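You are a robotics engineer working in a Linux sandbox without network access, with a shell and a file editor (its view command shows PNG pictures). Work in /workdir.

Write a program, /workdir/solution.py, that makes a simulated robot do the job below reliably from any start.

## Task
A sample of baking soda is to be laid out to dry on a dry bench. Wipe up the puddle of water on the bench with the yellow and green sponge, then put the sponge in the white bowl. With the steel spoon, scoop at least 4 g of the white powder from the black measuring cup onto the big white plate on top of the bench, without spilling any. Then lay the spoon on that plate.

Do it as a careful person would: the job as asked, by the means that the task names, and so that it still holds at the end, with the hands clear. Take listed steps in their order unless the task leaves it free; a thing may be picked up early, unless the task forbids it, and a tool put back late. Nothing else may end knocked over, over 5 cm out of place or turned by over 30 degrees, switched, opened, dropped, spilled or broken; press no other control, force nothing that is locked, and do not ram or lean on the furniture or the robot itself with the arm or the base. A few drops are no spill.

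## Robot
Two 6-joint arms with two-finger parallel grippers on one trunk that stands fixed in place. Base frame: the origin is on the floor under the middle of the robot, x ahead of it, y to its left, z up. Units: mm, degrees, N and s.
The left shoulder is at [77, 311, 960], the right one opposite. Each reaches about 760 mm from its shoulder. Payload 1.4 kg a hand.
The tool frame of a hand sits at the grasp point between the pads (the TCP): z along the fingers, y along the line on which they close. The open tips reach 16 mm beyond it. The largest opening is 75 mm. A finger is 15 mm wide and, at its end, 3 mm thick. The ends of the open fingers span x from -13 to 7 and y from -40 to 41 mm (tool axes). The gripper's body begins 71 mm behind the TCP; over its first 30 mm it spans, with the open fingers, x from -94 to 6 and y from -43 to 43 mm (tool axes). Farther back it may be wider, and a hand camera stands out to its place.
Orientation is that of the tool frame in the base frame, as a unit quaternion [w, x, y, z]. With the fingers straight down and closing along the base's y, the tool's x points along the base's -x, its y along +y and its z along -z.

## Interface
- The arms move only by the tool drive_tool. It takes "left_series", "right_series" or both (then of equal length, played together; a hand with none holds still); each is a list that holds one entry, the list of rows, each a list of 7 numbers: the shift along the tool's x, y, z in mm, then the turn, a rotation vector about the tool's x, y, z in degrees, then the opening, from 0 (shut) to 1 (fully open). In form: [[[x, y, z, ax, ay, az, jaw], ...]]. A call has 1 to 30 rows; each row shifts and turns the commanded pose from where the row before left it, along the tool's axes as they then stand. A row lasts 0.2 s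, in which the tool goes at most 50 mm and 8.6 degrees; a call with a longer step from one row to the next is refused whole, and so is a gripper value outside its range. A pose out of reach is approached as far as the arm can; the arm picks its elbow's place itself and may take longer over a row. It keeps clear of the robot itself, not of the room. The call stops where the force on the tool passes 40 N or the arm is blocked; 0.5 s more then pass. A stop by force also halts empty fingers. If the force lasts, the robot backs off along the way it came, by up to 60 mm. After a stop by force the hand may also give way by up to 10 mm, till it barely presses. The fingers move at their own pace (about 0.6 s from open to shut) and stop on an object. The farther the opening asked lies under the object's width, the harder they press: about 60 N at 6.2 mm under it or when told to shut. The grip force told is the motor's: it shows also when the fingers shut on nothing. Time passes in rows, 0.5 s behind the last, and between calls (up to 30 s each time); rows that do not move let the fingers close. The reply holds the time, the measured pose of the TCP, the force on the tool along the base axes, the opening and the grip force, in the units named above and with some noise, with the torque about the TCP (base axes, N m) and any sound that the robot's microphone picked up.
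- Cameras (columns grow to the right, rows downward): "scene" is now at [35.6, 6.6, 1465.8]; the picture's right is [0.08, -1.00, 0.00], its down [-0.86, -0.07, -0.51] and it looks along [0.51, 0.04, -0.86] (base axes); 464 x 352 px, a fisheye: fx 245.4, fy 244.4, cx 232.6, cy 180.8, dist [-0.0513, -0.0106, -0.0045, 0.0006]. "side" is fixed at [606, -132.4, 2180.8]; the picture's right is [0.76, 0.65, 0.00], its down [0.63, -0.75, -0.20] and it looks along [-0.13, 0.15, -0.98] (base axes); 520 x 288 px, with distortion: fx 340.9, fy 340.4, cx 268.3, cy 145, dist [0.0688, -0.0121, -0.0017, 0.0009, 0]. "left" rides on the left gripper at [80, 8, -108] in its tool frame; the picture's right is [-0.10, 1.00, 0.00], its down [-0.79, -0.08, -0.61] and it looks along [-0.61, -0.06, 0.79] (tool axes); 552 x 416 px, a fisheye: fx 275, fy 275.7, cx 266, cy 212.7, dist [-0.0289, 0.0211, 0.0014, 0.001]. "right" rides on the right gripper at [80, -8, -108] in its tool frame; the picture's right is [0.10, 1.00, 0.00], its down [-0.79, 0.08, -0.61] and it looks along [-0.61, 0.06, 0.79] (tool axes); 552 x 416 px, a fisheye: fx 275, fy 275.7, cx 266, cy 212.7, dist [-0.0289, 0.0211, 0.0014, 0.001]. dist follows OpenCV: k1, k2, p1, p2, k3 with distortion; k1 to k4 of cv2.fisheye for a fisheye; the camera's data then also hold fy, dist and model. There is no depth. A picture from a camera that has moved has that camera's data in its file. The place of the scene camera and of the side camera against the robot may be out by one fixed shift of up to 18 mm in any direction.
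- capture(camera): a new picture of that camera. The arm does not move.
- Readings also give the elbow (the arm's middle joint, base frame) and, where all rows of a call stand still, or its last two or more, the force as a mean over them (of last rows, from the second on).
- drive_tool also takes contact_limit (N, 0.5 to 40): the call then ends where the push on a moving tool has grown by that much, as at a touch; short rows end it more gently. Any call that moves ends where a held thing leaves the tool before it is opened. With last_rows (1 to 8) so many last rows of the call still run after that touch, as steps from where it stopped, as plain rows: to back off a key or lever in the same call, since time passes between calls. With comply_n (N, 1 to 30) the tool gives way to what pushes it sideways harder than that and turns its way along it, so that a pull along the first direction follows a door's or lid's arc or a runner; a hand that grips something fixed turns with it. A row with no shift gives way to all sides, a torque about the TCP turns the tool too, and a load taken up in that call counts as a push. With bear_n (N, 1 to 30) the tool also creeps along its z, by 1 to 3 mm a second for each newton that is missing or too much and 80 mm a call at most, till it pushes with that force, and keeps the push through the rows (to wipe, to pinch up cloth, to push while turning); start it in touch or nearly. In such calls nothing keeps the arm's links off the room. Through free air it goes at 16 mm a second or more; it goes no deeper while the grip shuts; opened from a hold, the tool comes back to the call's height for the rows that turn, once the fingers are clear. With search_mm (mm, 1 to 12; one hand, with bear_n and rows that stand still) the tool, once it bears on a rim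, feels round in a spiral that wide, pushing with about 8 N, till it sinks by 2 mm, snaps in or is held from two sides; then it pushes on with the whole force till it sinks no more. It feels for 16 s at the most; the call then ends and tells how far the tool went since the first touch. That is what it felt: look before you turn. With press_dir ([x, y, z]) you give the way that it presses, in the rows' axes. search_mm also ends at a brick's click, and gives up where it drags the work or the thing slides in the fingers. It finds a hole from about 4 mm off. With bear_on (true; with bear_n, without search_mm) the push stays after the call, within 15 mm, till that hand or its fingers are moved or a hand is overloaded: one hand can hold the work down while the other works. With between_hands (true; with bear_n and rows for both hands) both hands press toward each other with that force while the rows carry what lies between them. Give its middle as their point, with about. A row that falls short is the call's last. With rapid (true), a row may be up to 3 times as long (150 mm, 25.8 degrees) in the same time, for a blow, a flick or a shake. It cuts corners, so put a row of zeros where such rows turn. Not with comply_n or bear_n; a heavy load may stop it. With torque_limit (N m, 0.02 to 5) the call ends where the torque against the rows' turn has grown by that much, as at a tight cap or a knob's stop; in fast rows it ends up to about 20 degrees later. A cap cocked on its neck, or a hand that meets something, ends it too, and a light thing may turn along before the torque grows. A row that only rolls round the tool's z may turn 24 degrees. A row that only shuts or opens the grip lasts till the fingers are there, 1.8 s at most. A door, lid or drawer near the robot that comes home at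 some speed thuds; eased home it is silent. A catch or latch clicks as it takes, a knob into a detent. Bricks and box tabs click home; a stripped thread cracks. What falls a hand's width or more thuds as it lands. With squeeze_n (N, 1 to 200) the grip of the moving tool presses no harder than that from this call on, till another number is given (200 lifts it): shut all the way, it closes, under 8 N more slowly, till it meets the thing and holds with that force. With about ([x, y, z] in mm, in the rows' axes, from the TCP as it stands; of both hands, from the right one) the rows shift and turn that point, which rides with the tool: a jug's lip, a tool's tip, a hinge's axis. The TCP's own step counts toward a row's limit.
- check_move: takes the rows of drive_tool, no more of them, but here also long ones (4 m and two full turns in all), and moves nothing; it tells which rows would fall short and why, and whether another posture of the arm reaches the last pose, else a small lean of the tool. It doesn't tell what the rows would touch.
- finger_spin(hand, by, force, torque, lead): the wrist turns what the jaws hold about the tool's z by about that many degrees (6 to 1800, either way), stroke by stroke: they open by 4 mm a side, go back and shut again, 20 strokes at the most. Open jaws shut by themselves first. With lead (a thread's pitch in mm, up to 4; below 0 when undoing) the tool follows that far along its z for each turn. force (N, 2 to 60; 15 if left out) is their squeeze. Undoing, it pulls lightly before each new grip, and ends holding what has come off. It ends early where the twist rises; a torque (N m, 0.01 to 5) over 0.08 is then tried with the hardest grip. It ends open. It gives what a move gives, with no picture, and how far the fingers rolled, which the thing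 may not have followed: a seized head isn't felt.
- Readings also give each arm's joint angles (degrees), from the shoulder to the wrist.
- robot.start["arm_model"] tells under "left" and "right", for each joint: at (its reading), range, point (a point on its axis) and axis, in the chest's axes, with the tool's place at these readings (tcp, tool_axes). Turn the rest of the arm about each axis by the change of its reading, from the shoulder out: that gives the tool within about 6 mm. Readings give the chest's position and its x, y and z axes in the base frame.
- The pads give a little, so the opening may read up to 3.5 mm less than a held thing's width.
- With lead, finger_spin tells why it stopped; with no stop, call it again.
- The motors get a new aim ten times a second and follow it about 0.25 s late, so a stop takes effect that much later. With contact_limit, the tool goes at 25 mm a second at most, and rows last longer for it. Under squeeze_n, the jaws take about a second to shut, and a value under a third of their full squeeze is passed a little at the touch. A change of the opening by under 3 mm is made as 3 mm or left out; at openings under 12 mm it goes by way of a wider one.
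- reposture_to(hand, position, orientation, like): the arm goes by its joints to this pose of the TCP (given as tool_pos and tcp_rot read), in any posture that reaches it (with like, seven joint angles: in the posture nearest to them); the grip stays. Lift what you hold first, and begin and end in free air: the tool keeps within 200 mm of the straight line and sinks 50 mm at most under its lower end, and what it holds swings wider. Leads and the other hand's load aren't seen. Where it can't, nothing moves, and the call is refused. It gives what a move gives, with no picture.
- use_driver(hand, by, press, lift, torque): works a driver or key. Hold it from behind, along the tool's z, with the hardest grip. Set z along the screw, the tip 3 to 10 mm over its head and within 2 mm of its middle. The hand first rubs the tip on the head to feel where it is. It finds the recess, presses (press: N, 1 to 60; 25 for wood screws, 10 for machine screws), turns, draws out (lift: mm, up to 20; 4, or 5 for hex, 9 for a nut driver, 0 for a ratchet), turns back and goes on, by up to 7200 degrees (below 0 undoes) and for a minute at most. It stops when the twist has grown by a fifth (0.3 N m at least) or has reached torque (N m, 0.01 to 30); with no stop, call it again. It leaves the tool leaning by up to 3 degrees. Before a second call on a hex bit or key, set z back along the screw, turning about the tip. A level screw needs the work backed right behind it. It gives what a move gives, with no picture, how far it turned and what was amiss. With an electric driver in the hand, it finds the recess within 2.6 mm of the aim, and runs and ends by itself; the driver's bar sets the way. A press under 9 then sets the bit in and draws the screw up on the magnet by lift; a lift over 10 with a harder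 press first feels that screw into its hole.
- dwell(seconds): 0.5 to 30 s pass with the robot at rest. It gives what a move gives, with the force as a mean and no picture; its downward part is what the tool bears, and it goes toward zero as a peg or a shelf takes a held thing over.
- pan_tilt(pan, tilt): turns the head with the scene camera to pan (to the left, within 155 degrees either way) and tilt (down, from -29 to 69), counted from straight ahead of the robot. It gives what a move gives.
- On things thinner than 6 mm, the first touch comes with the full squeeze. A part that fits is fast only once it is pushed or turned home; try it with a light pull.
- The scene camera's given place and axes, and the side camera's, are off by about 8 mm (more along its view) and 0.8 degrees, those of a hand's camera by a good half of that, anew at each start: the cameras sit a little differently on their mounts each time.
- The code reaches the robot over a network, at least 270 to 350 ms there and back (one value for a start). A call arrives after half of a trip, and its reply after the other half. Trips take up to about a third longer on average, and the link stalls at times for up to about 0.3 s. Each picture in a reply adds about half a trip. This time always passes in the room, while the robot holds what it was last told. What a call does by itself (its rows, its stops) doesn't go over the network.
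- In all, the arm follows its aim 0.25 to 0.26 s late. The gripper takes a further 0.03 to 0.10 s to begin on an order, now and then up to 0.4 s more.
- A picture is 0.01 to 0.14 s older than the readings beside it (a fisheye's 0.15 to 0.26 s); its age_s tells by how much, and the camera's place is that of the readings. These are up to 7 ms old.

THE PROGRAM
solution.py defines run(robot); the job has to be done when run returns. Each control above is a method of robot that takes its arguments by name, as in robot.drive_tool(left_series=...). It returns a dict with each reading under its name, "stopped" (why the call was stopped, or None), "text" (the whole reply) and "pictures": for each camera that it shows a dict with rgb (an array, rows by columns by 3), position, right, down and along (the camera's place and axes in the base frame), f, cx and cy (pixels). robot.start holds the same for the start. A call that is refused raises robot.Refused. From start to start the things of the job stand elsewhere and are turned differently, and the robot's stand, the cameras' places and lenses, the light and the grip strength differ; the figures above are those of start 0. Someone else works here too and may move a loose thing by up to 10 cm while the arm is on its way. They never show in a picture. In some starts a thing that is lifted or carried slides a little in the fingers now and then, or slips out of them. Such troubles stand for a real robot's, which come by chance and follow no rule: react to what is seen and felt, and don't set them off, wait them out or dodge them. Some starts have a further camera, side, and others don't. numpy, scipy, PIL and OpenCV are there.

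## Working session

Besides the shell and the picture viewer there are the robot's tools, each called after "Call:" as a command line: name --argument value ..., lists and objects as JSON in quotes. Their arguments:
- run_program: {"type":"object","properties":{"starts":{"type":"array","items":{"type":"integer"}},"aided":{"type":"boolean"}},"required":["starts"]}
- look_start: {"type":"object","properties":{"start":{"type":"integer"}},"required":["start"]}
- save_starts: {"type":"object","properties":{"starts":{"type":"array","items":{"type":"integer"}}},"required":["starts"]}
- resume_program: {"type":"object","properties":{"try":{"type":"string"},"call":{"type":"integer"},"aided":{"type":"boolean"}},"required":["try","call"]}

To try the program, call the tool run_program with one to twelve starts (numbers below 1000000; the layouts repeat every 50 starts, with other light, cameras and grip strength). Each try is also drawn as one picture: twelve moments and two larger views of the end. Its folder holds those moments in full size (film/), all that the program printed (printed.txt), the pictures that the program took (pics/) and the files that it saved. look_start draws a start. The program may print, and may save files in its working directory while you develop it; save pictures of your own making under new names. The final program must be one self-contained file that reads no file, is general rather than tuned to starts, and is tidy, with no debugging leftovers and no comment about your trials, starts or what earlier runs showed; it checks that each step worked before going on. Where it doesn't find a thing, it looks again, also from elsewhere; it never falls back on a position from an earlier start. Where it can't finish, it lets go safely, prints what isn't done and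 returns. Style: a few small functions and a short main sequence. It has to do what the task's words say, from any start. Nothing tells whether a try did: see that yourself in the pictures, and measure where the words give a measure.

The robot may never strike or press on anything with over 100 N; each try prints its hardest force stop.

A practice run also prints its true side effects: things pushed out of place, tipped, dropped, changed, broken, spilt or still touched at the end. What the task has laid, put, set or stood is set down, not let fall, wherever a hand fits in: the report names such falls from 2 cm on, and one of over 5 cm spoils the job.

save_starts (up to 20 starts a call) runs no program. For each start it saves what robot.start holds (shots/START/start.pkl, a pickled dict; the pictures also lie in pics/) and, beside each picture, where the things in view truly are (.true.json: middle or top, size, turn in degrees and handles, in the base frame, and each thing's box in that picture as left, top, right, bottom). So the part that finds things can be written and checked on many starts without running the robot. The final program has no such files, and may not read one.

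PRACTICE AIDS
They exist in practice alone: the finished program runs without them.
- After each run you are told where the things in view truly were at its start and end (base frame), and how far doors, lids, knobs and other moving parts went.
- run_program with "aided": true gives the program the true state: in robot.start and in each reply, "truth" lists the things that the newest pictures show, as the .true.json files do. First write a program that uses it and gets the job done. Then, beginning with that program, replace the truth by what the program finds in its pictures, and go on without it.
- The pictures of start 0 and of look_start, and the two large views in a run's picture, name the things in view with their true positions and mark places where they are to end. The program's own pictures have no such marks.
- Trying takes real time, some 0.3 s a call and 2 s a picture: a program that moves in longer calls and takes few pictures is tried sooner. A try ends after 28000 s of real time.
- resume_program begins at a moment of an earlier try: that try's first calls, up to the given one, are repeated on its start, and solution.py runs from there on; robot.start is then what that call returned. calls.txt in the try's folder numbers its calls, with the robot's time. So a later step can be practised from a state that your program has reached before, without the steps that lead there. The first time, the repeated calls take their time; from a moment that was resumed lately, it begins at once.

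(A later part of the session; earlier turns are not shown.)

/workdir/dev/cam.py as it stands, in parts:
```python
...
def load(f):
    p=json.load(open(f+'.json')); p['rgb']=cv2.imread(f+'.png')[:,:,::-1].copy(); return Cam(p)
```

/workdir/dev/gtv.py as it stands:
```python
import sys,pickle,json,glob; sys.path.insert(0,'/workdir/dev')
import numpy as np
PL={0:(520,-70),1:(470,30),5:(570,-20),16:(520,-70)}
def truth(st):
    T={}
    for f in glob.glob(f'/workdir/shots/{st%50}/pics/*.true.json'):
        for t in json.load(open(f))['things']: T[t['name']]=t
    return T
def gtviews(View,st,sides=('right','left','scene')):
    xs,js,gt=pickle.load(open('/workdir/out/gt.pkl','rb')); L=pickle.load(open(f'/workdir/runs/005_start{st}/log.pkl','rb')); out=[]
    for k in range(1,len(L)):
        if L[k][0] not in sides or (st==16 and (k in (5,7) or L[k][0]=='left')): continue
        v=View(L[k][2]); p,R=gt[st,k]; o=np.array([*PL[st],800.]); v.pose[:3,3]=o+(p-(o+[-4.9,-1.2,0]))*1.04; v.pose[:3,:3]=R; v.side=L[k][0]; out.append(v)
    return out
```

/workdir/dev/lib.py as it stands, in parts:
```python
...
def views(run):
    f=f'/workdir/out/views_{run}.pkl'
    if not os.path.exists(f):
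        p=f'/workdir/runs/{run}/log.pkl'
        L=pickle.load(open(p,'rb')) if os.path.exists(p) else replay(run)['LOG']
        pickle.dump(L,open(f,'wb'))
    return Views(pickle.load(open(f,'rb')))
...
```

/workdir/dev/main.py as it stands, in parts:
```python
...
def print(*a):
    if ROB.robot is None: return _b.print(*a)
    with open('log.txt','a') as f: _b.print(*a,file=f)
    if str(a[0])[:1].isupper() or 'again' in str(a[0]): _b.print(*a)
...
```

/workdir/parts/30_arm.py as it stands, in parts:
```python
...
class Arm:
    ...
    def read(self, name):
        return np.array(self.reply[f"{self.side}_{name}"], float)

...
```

Call:
run_program --starts '[121,122,124,125,126,127,128,129,130,131,132,133]'

```text
start 121: the program ran to its end; ended at 317 s after 119 calls; force stops 0; side effects: none; picture: runs/032_start121/film.png
truly, at the start (base frame, mm): sponge middle [446.0, 301.0, 816.0]; used cereal bowl middle [607.0, 236.0, 834.0], turned -83.0 degrees; spoon middle [270.0, -150.0, 809.0], turned 102.0 degrees; measuring cup middle [469.0, -282.0, 828.0], turned -88.0 degrees; dinner plate middle [470.0, -20.0, 812.0], turned -90.0 degrees; cutlery basket middle [396.0, 796.0, 833.0], turned 0.0 degrees; left bench drawer middle [441.0, 182.0, 674.0], slid to 0.0 (shut 0.0, open 420.0)
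truly, at the end (base frame, mm): sponge middle [609.0, 235.0, 841.0]; used cereal bowl middle [607.0, 236.0, 834.0], turned -83.0 degrees; spoon middle [460.0, -69.0, 823.0], turned 122.0 degrees; measuring cup middle [469.0, -282.0, 828.0], turned -88.0 degrees; dinner plate middle [470.0, -20.0, 812.0], turned -90.0 degrees; used mug middle [350.0, -668.0, 847.0], turned -90.0 degrees; right bench drawer middle [440.0, -463.0, 674.0], slid to 0.0 (shut 0.0, open 420.0)
truly, parts that move: left bench drawer slides from 0 (shut) to 420 (open) mm: 0 at the start, 0 to 0 on the way, 0 at the end; right bench drawer slides from 0 (shut) to 420 (open) mm: 0 at the start, 0 to 0 on the way, 0 at the end; spray bottle trigger turns from 0 (shut) to 20 (open) degrees: -0 at the start, -0 to -0 on the way, -0 at the end; kitchen scale tare button slides from 0 (shut) to 2 (open) mm: -0 at the start, -0 to -0 on the way, -0 at the end
About 11 g of powder are on the plate.
The job is done.

start 122: the program ran to its end; ended at 376 s after 149 calls; force stops 0; side effects: none; picture: runs/032_start122/film.png
truly, at the start (base frame, mm): sponge middle [491.0, 258.0, 816.0]; used cereal bowl middle [635.0, 277.0, 834.0], turned 90.0 degrees; spoon middle [321.0, -80.0, 809.0], turned -73.0 degrees; measuring cup middle [516.0, -292.0, 828.0], turned -86.0 degrees; dinner plate middle [520.0, -20.0, 812.0], turned -90.0 degrees; cutlery basket middle [446.0, 796.0, 833.0], turned 0.0 degrees
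truly, at the end (base frame, mm): sponge middle [638.0, 276.0, 841.0]; used cereal bowl middle [635.0, 277.0, 834.0], turned 90.0 degrees; spoon middle [498.0, -64.0, 823.0], turned 106.0 degrees; measuring cup middle [516.0, -292.0, 828.0], turned -86.0 degrees; dinner plate middle [520.0, -20.0, 812.0], turned -90.0 degrees; toothbrush middle [785.0, 100.0, 808.0], turned -85.0 degrees; left bench drawer middle [491.0, 182.0, 674.0], slid to 0.0 (shut 0.0, open 420.0); funnel middle [900.0, -140.0, 862.0], turned 0.0 degrees
truly, parts that move: right bench drawer slides from 0 (shut) to 420 (open) mm: 0 at the start, 0 to 0 on the way, 0 at the end; left bench drawer slides from 0 (shut) to 420 (open) mm: 0 at the start, 0 to 0 on the way, 0 at the end; spray bottle trigger turns from 0 (shut) to 20 (open) degrees: -0 at the start, -0 to -0 on the way, -0 at the end; kitchen scale tare button slides from 0 (shut) to 2 (open) mm: -0 at the start, -0 to -0 on the way, -0 at the end
About 16 g of powder are on the plate.
Stopping, as the right arm cannot reach [ 250. -426. 1000.].

start 124: the program ran to its end; ended at 334 s after 123 calls; force stops 0; side effects: none; picture: runs/032_start124/film.png
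truly, at the start (base frame, mm): sponge middle [569.0, 179.0, 816.0]; used cereal bowl middle [720.0, 180.0, 834.0], turned -90.0 degrees; spoon middle [380.0, -100.0, 809.0], turned -90.0 degrees; measuring cup middle [503.0, -247.0, 828.0], turned 30.0 degrees; dinner plate middle [570.0, -20.0, 812.0], turned -90.0 degrees
truly, at the end (base frame, mm): sponge middle [729.0, 176.0, 843.0]; used cereal bowl middle [720.0, 180.0, 834.0], turned -90.0 degrees; spoon middle [544.0, -60.0, 823.0], turned 95.0 degrees; measuring cup middle [498.0, -244.0, 828.0], turned 64.0 degrees; dinner plate middle [570.0, -20.0, 812.0], turned -90.0 degrees; used mug middle [450.0, -668.0, 847.0], turned -90.0 degrees; right bench drawer middle [540.0, -463.0, 674.0], slid to 0.0 (shut 0.0, open 420.0)
truly, parts that move: right bench drawer slides from 0 (shut) to 420 (open) mm: 0 at the start, 0 to 0 on the way, 0 at the end; left bench drawer slides from 0 (shut) to 420 (open) mm: 0 at the start, 0 to 0 on the way, 0 at the end; spray bottle trigger turns from 0 (shut) to 20 (open) degrees: -0 at the start, -0 to -0 on the way, -0 at the end; kitchen scale tare button slides from 0 (shut) to 2 (open) mm: -0 at the start, -0 to -0 on the way, -0 at the end
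About 11 g of powder are on the plate.
The job is done.

start 125: the program ran to its end; ended at 332 s after 121 calls; force stops 0; side effects: none; picture: runs/032_start125/film.png
truly, at the start (base frame, mm): sponge middle [502.0, 282.0, 816.0]; used cereal bowl middle [670.0, 230.0, 834.0], turned -90.0 degrees; spoon middle [333.0, -149.0, 809.0], turned -82.0 degrees; measuring cup middle [477.0, -214.0, 828.0], turned -169.0 degrees; dinner plate middle [520.0, 30.0, 812.0], turned -90.0 degrees
truly, at the end (base frame, mm): sponge middle [681.0, 229.0, 844.0]; used cereal bowl middle [670.0, 230.0, 834.0], turned -90.0 degrees; spoon middle [496.0, -16.0, 823.0], turned 108.0 degrees; measuring cup middle [477.0, -214.0, 828.0], turned -167.0 degrees; dinner plate middle [520.0, 30.0, 812.0], turned -90.0 degrees; used mug middle [400.0, -618.0, 847.0], turned -90.0 degrees; right bench drawer middle [490.0, -413.0, 674.0], slid to 0.0 (shut 0.0, open 420.0); left bench drawer middle [491.0, 232.0, 674.0], slid to 0.0 (shut 0.0, open 420.0)
truly, parts that move: right bench drawer slides from 0 (shut) to 420 (open) mm: 0 at the start, 0 to 0 on the way, 0 at the end; left bench drawer slides from 0 (shut) to 420 (open) mm: 0 at the start, 0 to 0 on the way, 0 at the end; spray bottle trigger turns from 0 (shut) to 20 (open) degrees: -0 at the start, -0 to -0 on the way, -0 at the end; kitchen scale tare button slides from 0 (shut) to 2 (open) mm: -0 at the start, -0 to -0 on the way, -0 at the end
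About 11 g of powder are on the plate.
The job is done.

start 126: the program ran to its end; ended at 342 s after 126 calls; force stops 0; side effects: none; picture: runs/032_start126/film.png
truly, at the start (base frame, mm): sponge middle [480.0, 296.0, 816.0]; used cereal bowl middle [700.0, 294.0, 834.0], turned -92.0 degrees; spoon middle [343.0, -99.0, 809.0], turned -91.0 degrees; measuring cup middle [385.0, -285.0, 828.0], turned -93.0 degrees; dinner plate middle [520.0, -20.0, 812.0], turned -90.0 degrees; cutlery basket middle [446.0, 796.0, 833.0], turned 0.0 degrees
truly, at the end (base frame, mm): sponge middle [710.0, 293.0, 843.0]; used cereal bowl middle [700.0, 294.0, 834.0], turned -92.0 degrees; spoon middle [498.0, -63.0, 823.0], turned 111.0 degrees; measuring cup middle [385.0, -285.0, 828.0], turned -93.0 degrees; dinner plate middle [520.0, -20.0, 812.0], turned -90.0 degrees; used mug middle [400.0, -668.0, 847.0], turned -90.0 degrees; right bench drawer middle [490.0, -463.0, 674.0], slid to 0.0 (shut 0.0, open 420.0)
truly, parts that move: right bench drawer slides from 0 (shut) to 420 (open) mm: 0 at the start, 0 to 0 on the way, 0 at the end; left bench drawer slides from 0 (shut) to 420 (open) mm: 0 at the start, 0 to 0 on the way, 0 at the end; spray bottle trigger turns from 0 (shut) to 20 (open) degrees: -0 at the start, -0 to -0 on the way, -0 at the end; detergent flap turns from 0 (shut) to 160 (open) degrees: -0 at the start, -0 to -0 on the way, -0 at the end; detergent flap release slides from 0 (shut) to 3 (open) mm: -0 at the start, -0 to -0 on the way, -0 at the end; kitchen scale tare button slides from 0 (shut) to 2 (open) mm: -0 at the start, -0 to -0 on the way, -0 at the end
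About 12 g of powder are on the plate.
The job is done.

start 127: the program ran to its end; ended at 319 s after 120 calls; force stops 0; side effects: none; picture: runs/032_start127/film.png
truly, at the start (base frame, mm): sponge middle [407.0, 328.0, 816.0]; used cereal bowl middle [581.0, 240.0, 834.0], turned 15.0 degrees; spoon middle [280.0, -122.0, 809.0], turned -75.0 degrees; measuring cup middle [498.0, -237.0, 828.0], turned 1.0 degrees; dinner plate middle [470.0, -20.0, 812.0], turned -90.0 degrees; cutlery basket middle [396.0, 796.0, 833.0], turned 0.0 degrees; left bench drawer middle [441.0, 182.0, 674.0], slid to 0.0 (shut 0.0, open 420.0)
truly, at the end (base frame, mm): sponge middle [584.0, 240.0, 841.0]; used cereal bowl middle [581.0, 240.0, 834.0], turned 15.0 degrees; spoon middle [461.0, -60.0, 822.0], turned 130.0 degrees; measuring cup middle [498.0, -237.0, 828.0], turned 1.0 degrees; dinner plate middle [470.0, -20.0, 812.0], turned -90.0 degrees; used mug middle [350.0, -668.0, 847.0], turned -90.0 degrees; right bench drawer middle [440.0, -463.0, 674.0], slid to 0.0 (shut 0.0, open 420.0)
truly, parts that move: left bench drawer slides from 0 (shut) to 420 (open) mm: 0 at the start, 0 to 0 on the way, 0 at the end; right bench drawer slides from 0 (shut) to 420 (open) mm: 0 at the start, 0 to 0 on the way, 0 at the end; spray bottle trigger turns from 0 (shut) to 20 (open) degrees: -0 at the start, -0 to -0 on the way, -0 at the end; kitchen scale tare button slides from 0 (shut) to 2 (open) mm: -0 at the start, -0 to -0 on the way, -0 at the end
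About 11 g of powder are on the plate.
The job is done.

start 128: the program ran to its end; ended at 312 s after 117 calls; force stops 0; side effects: none; picture: runs/032_start128/film.png
truly, at the start (base frame, mm): sponge middle [451.0, 255.0, 816.0]; used cereal bowl middle [620.0, 130.0, 834.0], turned -90.0 degrees; spoon middle [285.0, -77.0, 809.0], turned -90.0 degrees; measuring cup middle [478.0, -299.0, 828.0], turned 16.0 degrees; dinner plate middle [470.0, -70.0, 812.0], turned -90.0 degrees; cutlery basket middle [396.0, 746.0, 833.0], turned 0.0 degrees; left bench drawer middle [440.0, 132.0, 674.0], slid to 0.0 (shut 0.0, open 420.0)
truly, at the end (base frame, mm): sponge middle [625.0, 126.0, 841.0]; used cereal bowl middle [620.0, 130.0, 834.0], turned -90.0 degrees; spoon middle [451.0, -111.0, 822.0], turned 116.0 degrees; measuring cup middle [478.0, -298.0, 828.0], turned 17.0 degrees; dinner plate middle [470.0, -70.0, 812.0], turned -90.0 degrees; used mug middle [350.0, -718.0, 847.0], turned -90.0 degrees; right bench drawer middle [440.0, -513.0, 674.0], slid to 0.0 (shut 0.0, open 420.0); cutlery basket middle [396.0, 746.0, 833.0], turned 0.0 degrees
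truly, parts that move: left bench drawer slides from 0 (shut) to 420 (open) mm: 0 at the start, 0 to 0 on the way, 0 at the end; right bench drawer slides from 0 (shut) to 420 (open) mm: 0 at the start, 0 to 0 on the way, 0 at the end; spray bottle trigger turns from 0 (shut) to 20 (open) degrees: -0 at the start, -0 to -0 on the way, -0 at the end; kitchen scale tare button slides from 0 (shut) to 2 (open) mm: -0 at the start, -0 to -0 on the way, -0 at the end
About 10 g of powder are on the plate.
The job is done.

start 129: the program ran to its end; ended at 315 s after 118 calls; force stops 0; side effects: none; picture: runs/032_start129/film.png
truly, at the start (base frame, mm): sponge middle [551.0, 292.0, 816.0]; used cereal bowl middle [720.0, 230.0, 834.0], turned -90.0 degrees; spoon middle [378.0, -81.0, 809.0], turned -75.0 degrees; measuring cup middle [523.0, -241.0, 828.0], turned -97.0 degrees; dinner plate middle [570.0, 30.0, 812.0], turned -90.0 degrees
truly, at the end (base frame, mm): sponge middle [732.0, 227.0, 844.0]; used cereal bowl middle [720.0, 230.0, 834.0], turned -90.0 degrees; spoon middle [541.0, -14.0, 823.0], turned 93.0 degrees; measuring cup middle [523.0, -241.0, 828.0], turned -97.0 degrees; dinner plate middle [570.0, 30.0, 812.0], turned -90.0 degrees; used mug middle [450.0, -618.0, 847.0], turned -90.0 degrees; right bench drawer middle [540.0, -413.0, 674.0], slid to 0.0 (shut 0.0, open 420.0)
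truly, parts that move: right bench drawer slides from 0 (shut) to 420 (open) mm: 0 at the start, 0 to 0 on the way, 0 at the end; left bench drawer slides from 0 (shut) to 420 (open) mm: 0 at the start, 0 to 0 on the way, 0 at the end; spray bottle trigger turns from 0 (shut) to 20 (open) degrees: -0 at the start, -0 to -0 on the way, -0 at the end; kitchen scale tare button slides from 0 (shut) to 2 (open) mm: -0 at the start, -0 to -0 on the way, -0 at the end
About 10 g of powder are on the plate.
The job is done.

start 130: the program ran to its end; ended at 326 s after 119 calls; force stops 0; side effects: none; picture: runs/032_start130/film.png
truly, at the start (base frame, mm): sponge middle [536.0, 319.0, 816.0]; used cereal bowl middle [720.0, 180.0, 834.0], turned -90.0 degrees; spoon middle [374.0, -49.0, 809.0], turned -81.0 degrees; measuring cup middle [485.0, -285.0, 828.0], turned -60.0 degrees; dinner plate middle [570.0, -20.0, 812.0], turned -90.0 degrees
truly, at the end (base frame, mm): sponge middle [732.0, 177.0, 844.0]; used cereal bowl middle [720.0, 180.0, 834.0], turned -90.0 degrees; spoon middle [542.0, -62.0, 823.0], turned 96.0 degrees; measuring cup middle [485.0, -285.0, 828.0], turned -60.0 degrees; dinner plate middle [570.0, -20.0, 812.0], turned -90.0 degrees; used mug middle [450.0, -668.0, 847.0], turned -90.0 degrees; right bench drawer middle [540.0, -463.0, 674.0], slid to 0.0 (shut 0.0, open 420.0)
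truly, parts that move: left bench drawer slides from 0 (shut) to 420 (open) mm: 0 at the start, 0 to 0 on the way, 0 at the end; spray bottle trigger turns from 0 (shut) to 20 (open) degrees: -0 at the start, -0 to -0 on the way, -0 at the end; right bench drawer slides from 0 (shut) to 420 (open) mm: 0 at the start, 0 to 0 on the way, 0 at the end; kitchen scale tare button slides from 0 (shut) to 2 (open) mm: -0 at the start, -0 to -0 on the way, -0 at the end
About 15 g of powder are on the plate.
The job is done.

start 131: the program ran to its end; ended at 399 s after 139 calls; force stops 1, the hardest at 40 N; side effects: none; picture: runs/032_start131/film.png
truly, at the start (base frame, mm): sponge middle [531.0, 307.0, 816.0]; used cereal bowl middle [724.0, 318.0, 834.0], turned 149.0 degrees; spoon middle [380.0, -144.0, 809.0], turned 75.0 degrees; measuring cup middle [496.0, -262.0, 828.0], turned -85.0 degrees; dinner plate middle [570.0, -20.0, 812.0], turned -90.0 degrees; cutlery basket middle [496.0, 796.0, 833.0], turned 0.0 degrees
truly, at the end (base frame, mm): sponge middle [736.0, 318.0, 844.0]; used cereal bowl middle [724.0, 318.0, 834.0], turned 149.0 degrees; spoon middle [544.0, -64.0, 823.0], turned 104.0 degrees; measuring cup middle [496.0, -262.0, 828.0], turned -85.0 degrees; dinner plate middle [570.0, -20.0, 812.0], turned -90.0 degrees; used mug middle [450.0, -668.0, 847.0], turned -90.0 degrees; right bench drawer middle [540.0, -463.0, 674.0], slid to 0.0 (shut 0.0, open 420.0)
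truly, parts that move: right bench drawer slides from 0 (shut) to 420 (open) mm: 0 at the start, 0 to 0 on the way, 0 at the end; left bench drawer slides from 0 (shut) to 420 (open) mm: 0 at the start, 0 to 0 on the way, 0 at the end; spray bottle trigger turns from 0 (shut) to 20 (open) degrees: -0 at the start, -0 to -0 on the way, -0 at the end; kitchen scale tare button slides from 0 (shut) to 2 (open) mm: -0 at the start, -0 to -0 on the way, -0 at the end
Trying again, as the right arm was held up.
About 19 g of powder are on the plate.
The job is done.

start 132: the program ran to its end; ended at 309 s after 118 calls; force stops 0; side effects: none; picture: runs/032_start132/film.png
truly, at the start (base frame, mm): sponge middle [516.0, 291.0, 816.0]; used cereal bowl middle [672.0, 265.0, 834.0], turned -85.0 degrees; spoon middle [330.0, -100.0, 809.0], turned -90.0 degrees; measuring cup middle [441.0, -259.0, 828.0], turned -48.0 degrees; dinner plate middle [520.0, -20.0, 812.0], turned -90.0 degrees; cutlery basket middle [446.0, 796.0, 833.0], turned 0.0 degrees
truly, at the end (base frame, mm): sponge middle [676.0, 265.0, 841.0]; used cereal bowl middle [672.0, 265.0, 834.0], turned -85.0 degrees; spoon middle [497.0, -65.0, 823.0], turned 106.0 degrees; measuring cup middle [441.0, -259.0, 828.0], turned -48.0 degrees; dinner plate middle [520.0, -20.0, 812.0], turned -90.0 degrees; used mug middle [400.0, -668.0, 847.0], turned -90.0 degrees; right bench drawer middle [490.0, -463.0, 674.0], slid to 0.0 (shut 0.0, open 420.0)
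truly, parts that move: right bench drawer slides from 0 (shut) to 420 (open) mm: 0 at the start, 0 to 0 on the way, 0 at the end; left bench drawer slides from 0 (shut) to 420 (open) mm: 0 at the start, 0 to 0 on the way, 0 at the end; spray bottle trigger turns from 0 (shut) to 20 (open) degrees: -0 at the start, -0 to -0 on the way, -0 at the end; kitchen scale tare button slides from 0 (shut) to 2 (open) mm: -0 at the start, -0 to -0 on the way, -0 at the end
About 11 g of powder are on the plate.
The job is done.

start 133: the program ran to its end; ended at 336 s after 119 calls; force stops 0; side effects: none; picture: runs/032_start133/film.png
truly, at the start (base frame, mm): sponge middle [504.0, 333.0, 816.0]; used cereal bowl middle [672.0, 303.0, 834.0], turned 85.0 degrees; spoon middle [318.0, 6.0, 809.0], turned -74.0 degrees; measuring cup middle [442.0, -165.0, 828.0], turned -3.0 degrees; dinner plate middle [520.0, 30.0, 812.0], turned -90.0 degrees
truly, at the end (base frame, mm): sponge middle [677.0, 301.0, 841.0]; used cereal bowl middle [672.0, 303.0, 834.0], turned 85.0 degrees; spoon middle [501.0, -15.0, 823.0], turned 102.0 degrees; measuring cup middle [442.0, -165.0, 828.0], turned -3.0 degrees; dinner plate middle [520.0, 30.0, 812.0], turned -90.0 degrees; used mug middle [400.0, -618.0, 847.0], turned -90.0 degrees; right bench drawer middle [490.0, -413.0, 674.0], slid to 0.0 (shut 0.0, open 420.0)
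truly, parts that move: right bench drawer slides from 0 (shut) to 420 (open) mm: 0 at the start, 0 to 0 on the way, 0 at the end; left bench drawer slides from 0 (shut) to 420 (open) mm: 0 at the start, 0 to 0 on the way, 0 at the end; spray bottle trigger turns from 0 (shut) to 20 (open) degrees: -0 at the start, -0 to -0 on the way, -0 at the end; kitchen scale tare button slides from 0 (shut) to 2 (open) mm: -0 at the start, -0 to -0 on the way, -0 at the end
About 11 g of powder are on the plate.
The job is done.
```

```bash
cd /workdir; for s in 122 124 131; do echo "== $s"; sed -n '/park l/,$p' runs/032_start$s/log.txt | grep -v 'also' | cut -c1-160; done
```

```text
== 122
[4] 5s choose_arms/survey/park l [ 251.  427. 1000.] miss [1. 0. 0.] F [3. 3. 2.] gap 75.0 
[6] 10s choose_arms/survey/park r [ 248. -425. 1001.] miss [-2.  0.  1.] F [ 4. -1.  3.] gap 75.0 
[10] 20s locate/look_at l [ 449.   26. 1037.] miss [-2. -1. -0.] F [-4.  4. -3.] gap 75.0 
   find plate view 2 [504.  -27.7 800.   -0.6] 0.87 1.0 OK
[13] 26s locate/look_at l [598. 271. 951.] miss [2. 1. 1.] F [1. 0. 0.] gap 75.0 
   find bowl view 3 [623.7 273.3 800.   -2.2] 0.79 0.97 OK
[16] 32s locate/look_at l [407. 183. 958.] miss [-3. -0. -2.] F [ 4. -2.  0.] gap 75.0 
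[19] 38s locate/leads/survey/park l [ 250.  427. 1001.] miss [0. 1. 1.] F [3. 1. 1.] gap 75.0 
[21] 42s locate/leads/survey/park r [ 248. -426. 1000.] miss [-2. -0.  0.] F [ 2. -0.  1.] gap 75.0 
[25] 49s locate/look_at l [399. 185. 961.] miss [ 1. -1.  0.] F [-4.  2. -2.] gap 75.0 
[28] 55s locate/leads/survey/park l [251. 427. 999.] miss [ 1.  1. -1.] F [-2. -2. -1.] gap 75.0 
[30] 59s locate/leads/survey/park r [ 248. -425. 1000.] miss [-2.  0. -0.] F [ 1.  0. -0.] gap 75.0 
[34] 66s locate/look_at l [404. 187. 962.] miss [ 1. -1.  1.] F [-2.  2.  0.] gap 75.0 
[37] 72s locate/look_at l [356. 270. 959.] miss [-2.  1. -1.] F [ 5. -2.  2.] gap 75.0 
[40] 76s locate/look_at l [372. 194. 960.] miss [ 0. -1. -0.] F [-4.  2. -2.] gap 75.0 
[43] 83s pick_up/locate/look_at l [497. 247. 963.] miss [1. 0. 2.] F [-5.  1. -1.] gap 75.0 
   find sponge view 9 [474.  255.8 800.  103.8] 0.91 1.0 OK
[47] 91s pick_up/approach l [474. 257. 874.] miss [-0.  1.  0.] F [-0. -1.  2.] gap 75.0 
   find sponge view 10 [476.  255.8 800.  103.7] 0.84 0.91 OK
[50] 96s pick_up l [476. 257. 827.] miss [-0.  1.  1.] F [ 0. -0.  2.] gap 75.0 
[54] 106s pick_up l [476. 256. 871.] miss [-0.  0. -3.] F [-0.  1. -2.] gap 42.1 
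[56] 112s wipe_up_the_puddle/look_at l [401. 371. 931.] miss [-1. -1. -1.] F [ 4. -0.  0.] gap 42.1 
[59] 120s wipe_up_the_puddle l [358. 267. 846.] miss [-1. -0.  0.] F [ 0. -0.  2.] gap 42.1 
[62] 131s wipe_up_the_puddle l [366. 262. 826.] miss [ 7. -6.  5.] F [ 4. -2.  0.] gap 42.1 
[64] 135s wipe_up_the_puddle l [357. 268. 849.] miss [-1.  1. -2.] F [-1. -0. -2.] gap 42.1 
[66] 142s wipe_up_the_puddle/is_dry/look_at l [401. 372. 932.] miss [-2.  1.  0.] F [-6. -1. -2.] gap 42.1 
   dry? True 0.0 [0.  1.  2.7 3.2]
[69] 149s put_the_sponge_in_the_bowl/approach l [626. 273. 918.] miss [ 2. -1.  1.] F [-8.  1. -1.] gap 42.1 
   find bowl view 13 [630.6 271.8 800.   -1.8] 0.7 1.0 OK
[73] 162s put_the_sponge_in_the_bowl l [627. 271. 850.] miss [-4. -1. -3.] F [ 7. -1.  2.] gap 42.1 
[77] 172s put_the_sponge_in_the_bowl/let_go l [628. 270. 917.] miss [ 2. -1.  3.] F [-9.  1. -2.] gap 70.2 
[80] 178s is_put_away/look_at l [591. 275. 942.] miss [-1.  2. -3.] F [10. -0.  3.] gap 70.2 
   green view 14 0.65
[83] 186s park l [ 249.  426. 1000.] miss [-1. -1. -0.] F [2. 1. 2.] gap 70.2 
[85] 192s locate/look_at r [ 434.  -73. 1043.] miss [ 2. -1. -2.] F [-3. -3. -3.] gap 75.0 
   find plate view 15 [506.  -21.2 800.   -1.3] 0.82 1.0 OK
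[88] 198s locate/look_at r [ 490. -265.  959.] miss [-1.  0. -2.] F [ 1. -0.  1.] gap 75.0 
   find cup view 16 [ 491.6 -276.1  800.   -85.5] 0.7 0.98 OK
[91] 204s pick_up/locate/look_at r [ 364. -148.  958.] miss [ 0. -0. -3.] F [5. 2. 2.] gap 75.0 
   find spoon view 17 [ 317.5 -148.   800.   -72.7] 0.69 0.96 OK
[96] 216s pick_up/approach r [294. -74. 866.] miss [ 1. -3. -1.] F [-3. -4.  1.] gap 34.5 
   find spoon view 18 [ 318.5 -141.1  800.   -73.2] 0.74 0.97 OK
[99] 223s pick_up/approach r [297. -65. 868.] miss [ 1. -0.  1.] F [-2. -4.  0.] gap 34.5 
   find spoon view 19 [ 318.9 -140.1  800.   -73.1] 0.74 0.99 OK
[102] 229s pick_up r [294. -65. 820.] miss [-1. -1.  1.] F [1. 0. 1.] gap 34.5 
[106] 237s pick_up r [297. -62. 864.] miss [ 1.  1. -3.] F [ 0. -1. -2.] gap 8.2 
[109] 249s spoon_powder_onto_the_plate/sight_spoon r [ 365. -388.  905.] miss [-0. -1. -1.] F [ 4. -2. -0.] gap 8.2 
   inhand view 20 0.95 [-1.7  0.5 -1.1 -0.1 -0.4  0.1]
[112] 256s spoon_powder_onto_the_plate/approach r [ 486. -332.  906.] miss [ 1. -2.  1.] F [-4.  2. -0.] gap 8.2 
   find cup view 21 [ 489.5 -271.1  800.   -83.4] 0.65 0.97 OK
[115] 262s spoon_powder_onto_the_plate/approach r [ 483. -325.  901.] miss [-1. -0. -3.] F [ 3. -2. -0.] gap 8.2 
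   find cup view 22 [ 489.4 -270.8  800.   -93. ] 0.67 0.98 OK
[122] 296s spoon_powder_onto_the_plate r [ 481. -356.  888.] miss [-0. -1.  0.] F [0. 0. 1.] gap 8.4 
[124] 305s spoon_powder_onto_the_plate/approach r [ 521. -125.  891.] miss [ 1. -1.  4.] F [-8. -0. -1.] gap 8.4 
   find plate view 23 [498.3 -21.2 800.    0.2] 0.9 1.0 OK
[129] 327s spoon_powder_onto_the_plate r [519. -13. 934.] miss [-2.  1.  3.] F [-3. -4. -2.] gap 8.2 
[132] 339s spoon_powder_onto_the_plate r [ 500. -129.  886.] miss [-0. -2. -4.] F [ 7.  0. -1.] gap 8.2 
[134] 343s spoon_powder_onto_the_plate/approach r [ 445. -112.  902.] miss [-1. -1. -0.] F [ 5.  0. -0.] gap 8.2 
   find plate view 24 [495.4 -22.1 800.    0.1] 0.85 1.0 OK
About 16 g of powder are on the plate.
[137] 349s lay_the_spoon_on_the_plate/approach r [478. -77. 902.] miss [1. 1. 3.] F [-6. -2. -1.] gap 8.2 
   find plate view 25 [497.3 -22.3 800.    0. ] 0.9 1.0 OK
[140] 356s lay_the_spoon_on_the_plate r [478. -79. 842.] miss [ 0. -1.  2.] F [-0.  1. -0.] gap 8.2 
[144] 364s lay_the_spoon_on_the_plate/let_go r [479. -80. 905.] miss [ 1. -1. -2.] F [ 1.  1. -1.] gap 26.2 
[146] 372s is_put_away/look_at r [461. -44. 996.] miss [-2.  0. 10.] F [-3. -3. -3.] gap 26.2 
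[147] 372s park r [462. -44. 995.] miss [212. 382.  -5.] F [-3. -3. -3.] gap 26.2 
Stopping, as the right arm cannot reach [ 250. -426. 1000.].
[149] 376s give_up/park l [ 247.  425. 1000.] miss [-3. -1.  0.] F [ 0.  0. -0.] gap 70.2 
[149] 372s give_up/park r [462. -44. 995.] miss [212. 382.  -5.] F [-3. -3. -3.] gap 26.2 
== 124
[4] 5s choose_arms/survey/park l [ 251.  425. 1000.] miss [ 1. -1. -0.] F [3. 2. 1.] gap 74.9 
[6] 10s choose_arms/survey/park r [ 249. -426.  999.] miss [-1. -0. -1.] F [ 3. -1.  1.] gap 74.9 
[10] 21s locate/look_at l [ 501.   52. 1037.] miss [1. 0. 0.] F [-6.  4. -5.] gap 74.9 
   find plate view 2 [562.7 -32.2 800.    0.3] 0.87 1.0 OK
[13] 26s locate/look_at l [665. 214. 939.] miss [1. 2. 0.] F [-3.  0. -0.] gap 74.9 
   find bowl view 3 [715.6 178.2 800.    0.2] 0.55 0.75 OK
[16] 32s locate/look_at l [457. 219. 959.] miss [-1. -1. -2.] F [ 7. -0.  2.] gap 74.9 
[19] 36s locate/look_at l [418. 198. 960.] miss [-1.  1. -1.] F [ 5. -2.  2.] gap 74.9 
[22] 43s pick_up/locate/look_at l [559. 205. 957.] miss [-0.  1. -1.] F [-9.  2. -3.] gap 74.9 
   find sponge view 6 [561.5 179.6 800.  152. ] 0.93 1.0 OK
[26] 51s pick_up/approach l [562. 179. 875.] miss [ 1. -1.  1.] F [0. 0. 2.] gap 74.9 
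   find sponge view 7 [557.8 177.1 800.  151.6] 0.87 0.81 OK
[29] 57s pick_up l [559. 176. 829.] miss [ 1. -1.  3.] F [1. 0. 2.] gap 74.9 
[33] 66s pick_up l [558. 177. 871.] miss [-0. -0. -3.] F [-0. -0. -2.] gap 44.2 
[35] 71s wipe_up_the_puddle/look_at l [443. 377. 932.] miss [-3.  1. -0.] F [-0. -0. -1.] gap 44.2 
[38] 79s wipe_up_the_puddle l [412. 269. 845.] miss [ 1. -1. -1.] F [-1.  0.  2.] gap 44.2 
[42] 97s wipe_up_the_puddle l [418. 265. 827.] miss [ 7. -4.  6.] F [ 2. -2. -1.] gap 44.2 
[44] 101s wipe_up_the_puddle l [410. 271. 849.] miss [-2.  2. -2.] F [ 1. -0. -2.] gap 44.2 
[46] 108s wipe_up_the_puddle/is_dry/look_at l [446. 377. 932.] miss [-0.  1. -0.] F [-5. -2. -1.] gap 44.2 
   dry? True 0.0 [0.  0.3 0.7 1.1]
[49] 114s put_the_sponge_in_the_bowl/approach l [715. 179. 937.] miss [-1.  1.  0.] F [-4.  1. -1.] gap 44.2 
   find bowl view 10 [719.1 174.1 800.    0.2] 0.5 0.97 OK
[52] 121s put_the_sponge_in_the_bowl l [719. 174. 853.] miss [ 0. -1.  0.] F [-5.  1.  2.] gap 44.2 
[56] 128s put_the_sponge_in_the_bowl/let_go l [719. 173. 907.] miss [ -1.  -1. -11.] F [-1. -1. -3.] gap 70.1 
[58] 132s is_put_away/look_at l [651. 188. 929.] miss [ 0.  1. -3.] F [ 6. -1.  1.] gap 70.1 
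   green view 11 0.67
[61] 140s park l [ 250.  427. 1002.] miss [0. 1. 2.] F [3. 1. 1.] gap 70.1 
[63] 146s locate/look_at r [ 469.  -78. 1038.] miss [-1.  3.  1.] F [-4. -2. -2.] gap 74.9 
   find plate view 12 [580.7 -18.6 800.    0.4] 0.85 1.0 OK
[66] 151s locate/look_at r [ 491. -260.  963.] miss [ 1. -2.  2.] F [-6. -0. -2.] gap 74.9 
   find cup view 13 [ 482.3 -266.2  800.    30.6] 0.74 1.0 OK
[69] 157s pick_up/locate/look_at r [ 414. -138.  961.] miss [-2.  0.  0.] F [6. 1. 1.] gap 74.9 
   find spoon view 14 [ 384.9 -165.4  800.   -89.5] 0.73 0.96 OK
[74] 168s pick_up/approach r [386. -86. 869.] miss [ 2. -0.  2.] F [-3. -4.  0.] gap 33.6 
   find spoon view 15 [ 383.6 -165.3  800.   -89.7] 0.71 0.92 OK
[77] 176s pick_up r [384. -86. 820.] miss [ 1. -0.  1.] F [-4. -4.  2.] gap 33.6 
[81] 183s pick_up r [382. -85. 861.] miss [-1.  1. -6.] F [ 4.  4. -2.] gap 8.0 
[84] 195s spoon_powder_onto_the_plate/sight_spoon r [ 389. -482.  906.] miss [ 1. -1.  1.] F [ 3. -4.  0.] gap 8.0 
   inhand view 16 0.99 [-0.6 -1.2  1.   0.1  3.1 -0.3]
[87] 202s spoon_powder_onto_the_plate/approach r [ 478. -322.  900.] miss [ 2. -1.  1.] F [-2.  1.  1.] gap 8.0 
   find cup view 17 [ 481.3 -263.9  800.    30.7] 0.7 0.97 OK
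[94] 236s spoon_powder_onto_the_plate r [ 472. -350.  883.] miss [-1. -1.  1.] F [-2.  2.  0.] gap 8.0 
[96] 244s spoon_powder_onto_the_plate/approach r [ 562. -124.  884.] miss [-1.  1.  2.] F [-8. -1. -1.] gap 8.0 
   find plate view 18 [573.4 -20.4 800.    0.4] 0.86 1.0 OK
[103] 278s spoon_powder_onto_the_plate r [584. -30. 931.] miss [-1.  0.  3.] F [-2. -3. -1.] gap 7.7 
[106] 291s spoon_powder_onto_the_plate r [ 567. -127.  879.] miss [-1. -0. -3.] F [1. 1. 1.] gap 7.7 
[108] 297s spoon_powder_onto_the_plate/approach r [ 509. -109.  892.] miss [ 1.  1. -2.] F [ 6.  0. -1.] gap 7.7 
   find plate view 19 [572.7 -21.  800.    0.1] 0.84 1.0 OK
About 11 g of powder are on the plate.
[111] 303s lay_the_spoon_on_the_plate/approach r [544. -79. 894.] miss [-1. -1.  3.] F [-6. -2. -0.] gap 7.7 
   find plate view 20 [572.8 -21.8 800.    0. ] 0.91 1.0 OK
[114] 311s lay_the_spoon_on_the_plate r [549. -78. 838.] miss [4. 2. 6.] F [6. 1. 2.] gap 8.0 
[118] 319s lay_the_spoon_on_the_plate/let_go r [548. -76. 907.] miss [0. 2. 4.] F [-3. -1. -2.] gap 25.9 
[120] 327s is_put_away/look_at r [511. -54. 975.] miss [-0.  0. -1.] F [6. 3. 1.] gap 25.9 
[123] 334s park r [ 250. -427. 1001.] miss [ 0. -1.  1.] F [ 4. -1.  2.] gap 25.9 
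The job is done.
== 131
[4] 5s choose_arms/survey/park l [ 248.  425. 1001.] miss [-2. -1.  1.] F [2. 3. 2.] gap 74.9 
[6] 10s choose_arms/survey/park r [ 249. -424. 1000.] miss [-1.  2.  0.] F [ 1.  0. -0.] gap 74.9 
[10] 20s locate/look_at l [ 473.   41. 1037.] miss [2. 0. 0.] F [-6.  5. -3.] gap 74.9 
   find plate view 2 [567.8 -30.7 800.    0.7] 0.84 1.0 OK
[13] 26s locate/look_at l [640. 315. 944.] miss [-1.  1. -1.] F [-8. -1. -2.] gap 74.9 
   find bowl view 3 [724.1 313.6 800.   -2.4] 0.52 0.65 OK
[16] 32s locate/look_at l [428. 199. 959.] miss [-2. -0. -2.] F [ 1.  1. -0.] gap 74.9 
[19] 38s pick_up/locate/look_at l [516. 304. 959.] miss [ 2.  1. -2.] F [ 2. -1.  2.] gap 74.9 
   find sponge view 5 [524.  301.5 800.  148.9] 0.94 1.0 OK
[23] 46s pick_up/approach l [525. 302. 877.] miss [1. 0. 3.] F [ 0. -1.  2.] gap 74.9 
   find sponge view 6 [522.5 303.  800.  148.8] 0.87 0.82 OK
[26] 51s pick_up l [522. 304. 826.] miss [0. 1. 0.] F [ 0. -1.  2.] gap 74.9 
[30] 60s pick_up l [523. 303. 871.] miss [ 0.  0. -3.] F [ 0.  0. -2.] gap 44.3 
[32] 65s wipe_up_the_puddle/look_at l [461. 368. 933.] miss [ 1. -0.  2.] F [-5. -0. -0.] gap 44.3 
[35] 73s wipe_up_the_puddle l [418. 265. 846.] miss [-2. -0. -0.] F [0. 1. 1.] gap 44.3 
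[39] 91s wipe_up_the_puddle l [425. 261. 825.] miss [ 5. -5.  4.] F [ 4. -2.  1.] gap 44.3 
[41] 95s wipe_up_the_puddle l [419. 266. 849.] miss [-1.  1. -2.] F [-0. -2. -3.] gap 44.3 
[43] 102s wipe_up_the_puddle/is_dry/look_at l [459. 369. 932.] miss [-0.  1.  1.] F [-6. -1. -2.] gap 44.3 
   dry? True 0.0 [0.  0.5 1.5 1.8]
[46] 108s put_the_sponge_in_the_bowl/approach l [724. 313. 932.] miss [-0. -0. -2.] F [-9.  0. -1.] gap 44.3 
   find bowl view 9 [726.8 310.1 800.   -0.3] 0.44 0.66 OK
[49] 114s put_the_sponge_in_the_bowl l [726. 311. 853.] miss [-1.  0.  0.] F [-10.  -0.   0.] gap 44.3 
[53] 121s put_the_sponge_in_the_bowl/let_go l [725. 311. 903.] miss [ -1.   0. -12.] F [ 4.  0. -1.] gap 70.6 
[55] 125s is_put_away/look_at l [656. 310. 925.] miss [-1.  0. -6.] F [ 1.  0. -2.] gap 70.6 
   green view 10 0.66
[58] 132s park l [ 249.  425. 1001.] miss [-1. -1.  1.] F [3. 1. 2.] gap 70.6 
[60] 138s locate/look_at r [ 477.  -80. 1036.] miss [ 2. -1. -1.] F [-4. -3. -3.] gap 74.9 
   find plate view 11 [559.4 -15.5 800.   -1.1] 0.81 1.0 OK
[63] 143s locate/look_at r [ 467. -225.  958.] miss [-2. -2. -3.] F [-5.  0. -3.] gap 74.9 
   find cup view 12 [ 474.8 -238.2  800.   -84.7] 0.69 1.0 OK
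[66] 148s pick_up/locate/look_at r [391. -73. 960.] miss [ 1. -0. -1.] F [4. 2. 1.] gap 74.9 
   find spoon view 13 [381.4 -83.4 800.   75.2] 0.61 0.91 OK
[72] 164s pick_up/approach r [ 362. -161.  866.] miss [ 1. -1. -1.] F [-0.  1.  1.] gap 34.2 
   find spoon view 14 [383.  -87.4 800.   74.5] 0.73 0.96 OK
[75] 171s pick_up r [ 362. -165.  818.] miss [ 1. -1. -1.] F [-1. -0.  2.] gap 34.2 
[79] 177s pick_up r [ 363. -166.  866.] miss [ 2. -1. -1.] F [ 0.  1. -3.] gap 7.9 
[81] 184s spoon_powder_onto_the_plate/sight_spoon r [ 390. -456.  903.] miss [ 2. -0. -1.] F [-3.  4. -1.] gap 7.9 
   inhand view 15 1.0 [ 2.6  0.6 -8.7  3.2  5.4  1. ]
[84] 192s spoon_powder_onto_the_plate/approach r [ 456. -295.  901.] miss [-1.  1. -1.] F [ 3. -2. -1.] gap 7.9 
   find cup view 16 [ 476.6 -234.   800.   -83.6] 0.65 0.94 OK
[91] 226s spoon_powder_onto_the_plate r [ 440. -316.  881.] miss [-2.  1. -2.] F [-2.  2.  0.] gap 7.9 
[95] 244s spoon_powder_onto_the_plate/approach r [ 555. -126.  890.] miss [0. 1. 6.] F [-4. -1.  1.] gap 7.9 
   find plate view 17 [556.  -16.8 800.   -0.2] 0.83 1.0 OK
   STOP 99 stopped in row 18 (right hand): the force on the tool passed its limit [577. -71. 895.]
[99] 262s spoon_powder_onto_the_plate r [577. -71. 895.] miss [ 14. -44. -38.] F [7. 4. 2.] gap 7.6 stopped in row 18 (right hand): the force on the tool passed
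Trying again, as the right arm was held up.
[101] 270s spoon_powder_onto_the_plate/sight_spoon r [ 390. -453.  903.] miss [1. 1. 1.] F [ 4. -4. -1.] gap 7.6 
   inhand view 18 0.97 [ 0.2 -0.8  6.1  0.4 -6.5  0.1]
[104] 277s spoon_powder_onto_the_plate/approach r [ 482. -293.  915.] miss [2. 1. 6.] F [-5.  2. -2.] gap 7.6 
   find cup view 19 [ 477.4 -233.3  800.   -80.3] 0.67 0.94 OK
[110] 307s spoon_powder_onto_the_plate r [ 486. -325.  894.] miss [ 2. -1.  3.] F [-0.  2. -0.] gap 7.9 
[112] 315s spoon_powder_onto_the_plate/approach r [ 552. -128.  896.] miss [1. 1. 5.] F [-4. -0. -0.] gap 7.9 
   find plate view 20 [555.7 -16.1 800.    0.3] 0.86 1.0 OK
[118] 342s spoon_powder_onto_the_plate r [554. -22. 931.] miss [-3.  0. -2.] F [-1. -2. -2.] gap 7.9 
[121] 355s spoon_powder_onto_the_plate r [ 551. -129.  890.] miss [ 0. -0. -1.] F [ 6.  1. -1.] gap 7.9 
[124] 361s spoon_powder_onto_the_plate/approach r [ 496. -110.  908.] miss [-1.  1.  5.] F [-1. -0. -1.] gap 7.9 
   find plate view 21 [555. -16. 800.  -0.] 0.85 1.0 OK
About 19 g of powder are on the plate.
[127] 367s lay_the_spoon_on_the_plate/approach r [534. -77. 905.] miss [2. 0. 3.] F [-8. -2. -1.] gap 7.9 
   find plate view 22 [557.2 -15.7 800.    0. ] 0.92 1.0 OK
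[130] 375s lay_the_spoon_on_the_plate r [534. -77. 838.] miss [ 0. -0. -5.] F [8. 1. 2.] gap 7.9 
[134] 383s lay_the_spoon_on_the_plate/let_go r [536. -77. 907.] miss [2. 0. 4.] F [-8. -2. -1.] gap 25.9 
[136] 390s is_put_away/look_at r [510. -43. 985.] miss [1. 0. 3.] F [-0.  0. -2.] gap 25.9 
[139] 399s park r [ 250. -427. 1000.] miss [-0. -1.  0.] F [ 4. -2.  2.] gap 25.9 
The job is done.
```

```bash
cd /workdir && cat dev/jt.py; python dev/jt.py 032_start131 right 90 101; python - <<'EOF'
exec(open('/workdir/dev/lib.py').read())
for r in('032_start122','032_start124','032_start131'):
    L=views(r).L
    for s in('left','right'): print(r,s,[d['errors'] for d in L if d['side']==s][-1])
C=pickle.load(open('/workdir/runs/032_start131/calls.pkl','rb')); print(C[99][2]['text'])
EOF
ls runs/032_start131 runs/032_start131/film
```

```text
import sys,pickle,numpy as np
np.set_printoptions(precision=1,suppress=True,linewidth=200)
L=pickle.load(open(f'/workdir/runs/{sys.argv[1]}/calls.pkl','rb')); side=sys.argv[2]
if len(sys.argv)>5: print([r for r in L[0][2]['arm_model'][side]['range']])
for n in range(int(sys.argv[3]),int(sys.argv[4])):
    name,k,r=L[n]
    if name=='drive_tool' and side+'_series' in k: print(n,len(k[side+'_series'][0]),r['time_s'],np.array(r[side+'_joint angles']),np.array(r[side+'_tool_pos']),np.array(r[side+'_elbow']),r['text'][:0],r['stopped'] or '')
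90 26 224.1 [-25.8  27.8   0.  110.3  37.2  45.4  86.4] [ 450.5 -324.1  890.4] [ 189.2 -362.  1194.1]  
91 3 225.5 [-25.8  27.8   0.  110.3  37.2  45.4  86.4] [ 450.6 -324.2  890.4] [ 189.2 -362.  1194.1]  
92 23 232.1 [-16.4  38.2   0.   90.7  45.4  45.4  87.2] [ 510.  -278.2  899.3] [ 235.8 -352.  1167.1]  
93 23 237.5 [-7.  49.5  0.  70.2 54.5 45.3 87.1] [ 552.  -211.1  901.8] [ 279.1 -326.9 1131. ]  
94 23 242.9 [ 2.4 60.1  0.  51.2 62.2 45.2 87.6] [ 568.5 -130.1  898.2] [ 309.1 -289.  1091.9]  
95 3 244.3 [ 2.4 60.1  0.  51.2 62.2 45.2 87.6] [ 568.5 -130.1  898. ] [ 309.  -288.9 1091. ]  
97 25 252.1 [ 8.5 61.7  0.  36.7 68.5 70.5 89.2] [ 591.7 -122.9  898.2] [ 310.1 -263.1 1084.8]  
98 25 257.9 [19.8 60.2  0.  32.  65.6 98.2 86.3] [604.8 -83.3 913.7] [ 294.  -216.1 1090.9]  
99 25 262.3 [ 25.8  64.7   0.   25.   71.  112.5  85.6] [593.  -68.1 902.3] [ 292.9 -187.  1072.9]  stopped in row 18 (right hand): the force on the tool passed its limit at 40 N (the readings are from after the stop); the commanded pose is now the measured one
100 28 268.9 [-44.7  40.2   0.   81.3  72.5  56.2  51.3] [ 399.  -465.3  904.2] [ 195.1 -433.9 1162.1]  
032_start122 left [ 0.2  1.4 -1.6  4.4 -0.9 -0.7 -2.7 13.   0.   0.4  8.4  0.   0.1  0.4]
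032_start122 right [  0.2  -1.3  -0.5   6.7   1.2  -1.8 -16.2  26.8   1.5   2.7   6.9   0.4   0.3  -0. ]
032_start124 left [ 0.1  0.3 -1.1  3.8 -0.5 -1.7 -6.3  4.1  1.6  2.9 -1.4  0.1  1.2  0.2]
032_start124 right [ 0.2 -0.6 -0.5  0.1  1.  -0.2 -7.  -6.   3.9 -2.   0.3 -0.3  0.1 -0.1]
032_start131 left [-1.3 -0.6  0.5  1.2 -4.6  0.6 -4.3  1.4 -1.5  0.  -9.4 -0.1  0.7  0.3]
032_start131 right [ 1.  -0.  -0.5  4.4  1.6  1.1 -6.9 11.5 -0.1  3.   7.1 -0.1 -0.2  0.1]
time_s: 262.3
left_tool_pos: [250.9, 437.1, 1006.4]
left_tcp_rot: [-0.006, 0.013, 0.999, 0.041]
left_force: [0.8, 0.8, 0.6]
left_wrist_torque: [-0.02, -0.01, 0.02]
left_finger_gap: 70.6
left_gripper_force: 0.1
left_joint angles: [-27.4, -1.5, 0.0, 100.3, 79.6, 94.4, -28.9]
left_elbow: [71.8, 305.8, 1224.0]
right_tool_pos: [593.0, -68.1, 902.3]
right_tcp_rot: [0.252, 0.51, 0.822, 0.028]
right_force: [6.7, 3.6, 1.8]
right_wrist_torque: [0.06, -0.08, -0.07]
right_finger_gap: 7.6
right_gripper_force: 56.0
right_joint angles: [25.8, 64.7, 0.0, 25.0, 71.0, 112.5, 85.6]
right_elbow: [292.9, -187.0, 1072.9]
right joints allow a turn about the tool's z of: [30.0, 0.0]
chest position: [-0.1, -0.0, 960.2]
chest axes: [[1.0, 0.0, 0.0], [0.0, 1.0, 0.0], [0.0, 0.0, 1.0]]
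head pan, tilt: [-0.1, 55.0]
stops so far: 1, the hardest at 40 N
stopped in row 18 (right hand): the force on the tool passed its limit at 40 N (the readings are from after the stop); the commanded pose is now the measured one
runs/032_start131:
calls.pkl
calls.txt
film
film.png
log.pkl
log.txt
pics
printed.txt
solution.py

runs/032_start131/film:
00_0s.png
01_25s.png
02_45s.png
03_72s.png
04_90s.png
05_113s.png
06_138s.png
07_183s.png
08_224s.png
09_286s.png
10_341s.png
11_399s.png
```

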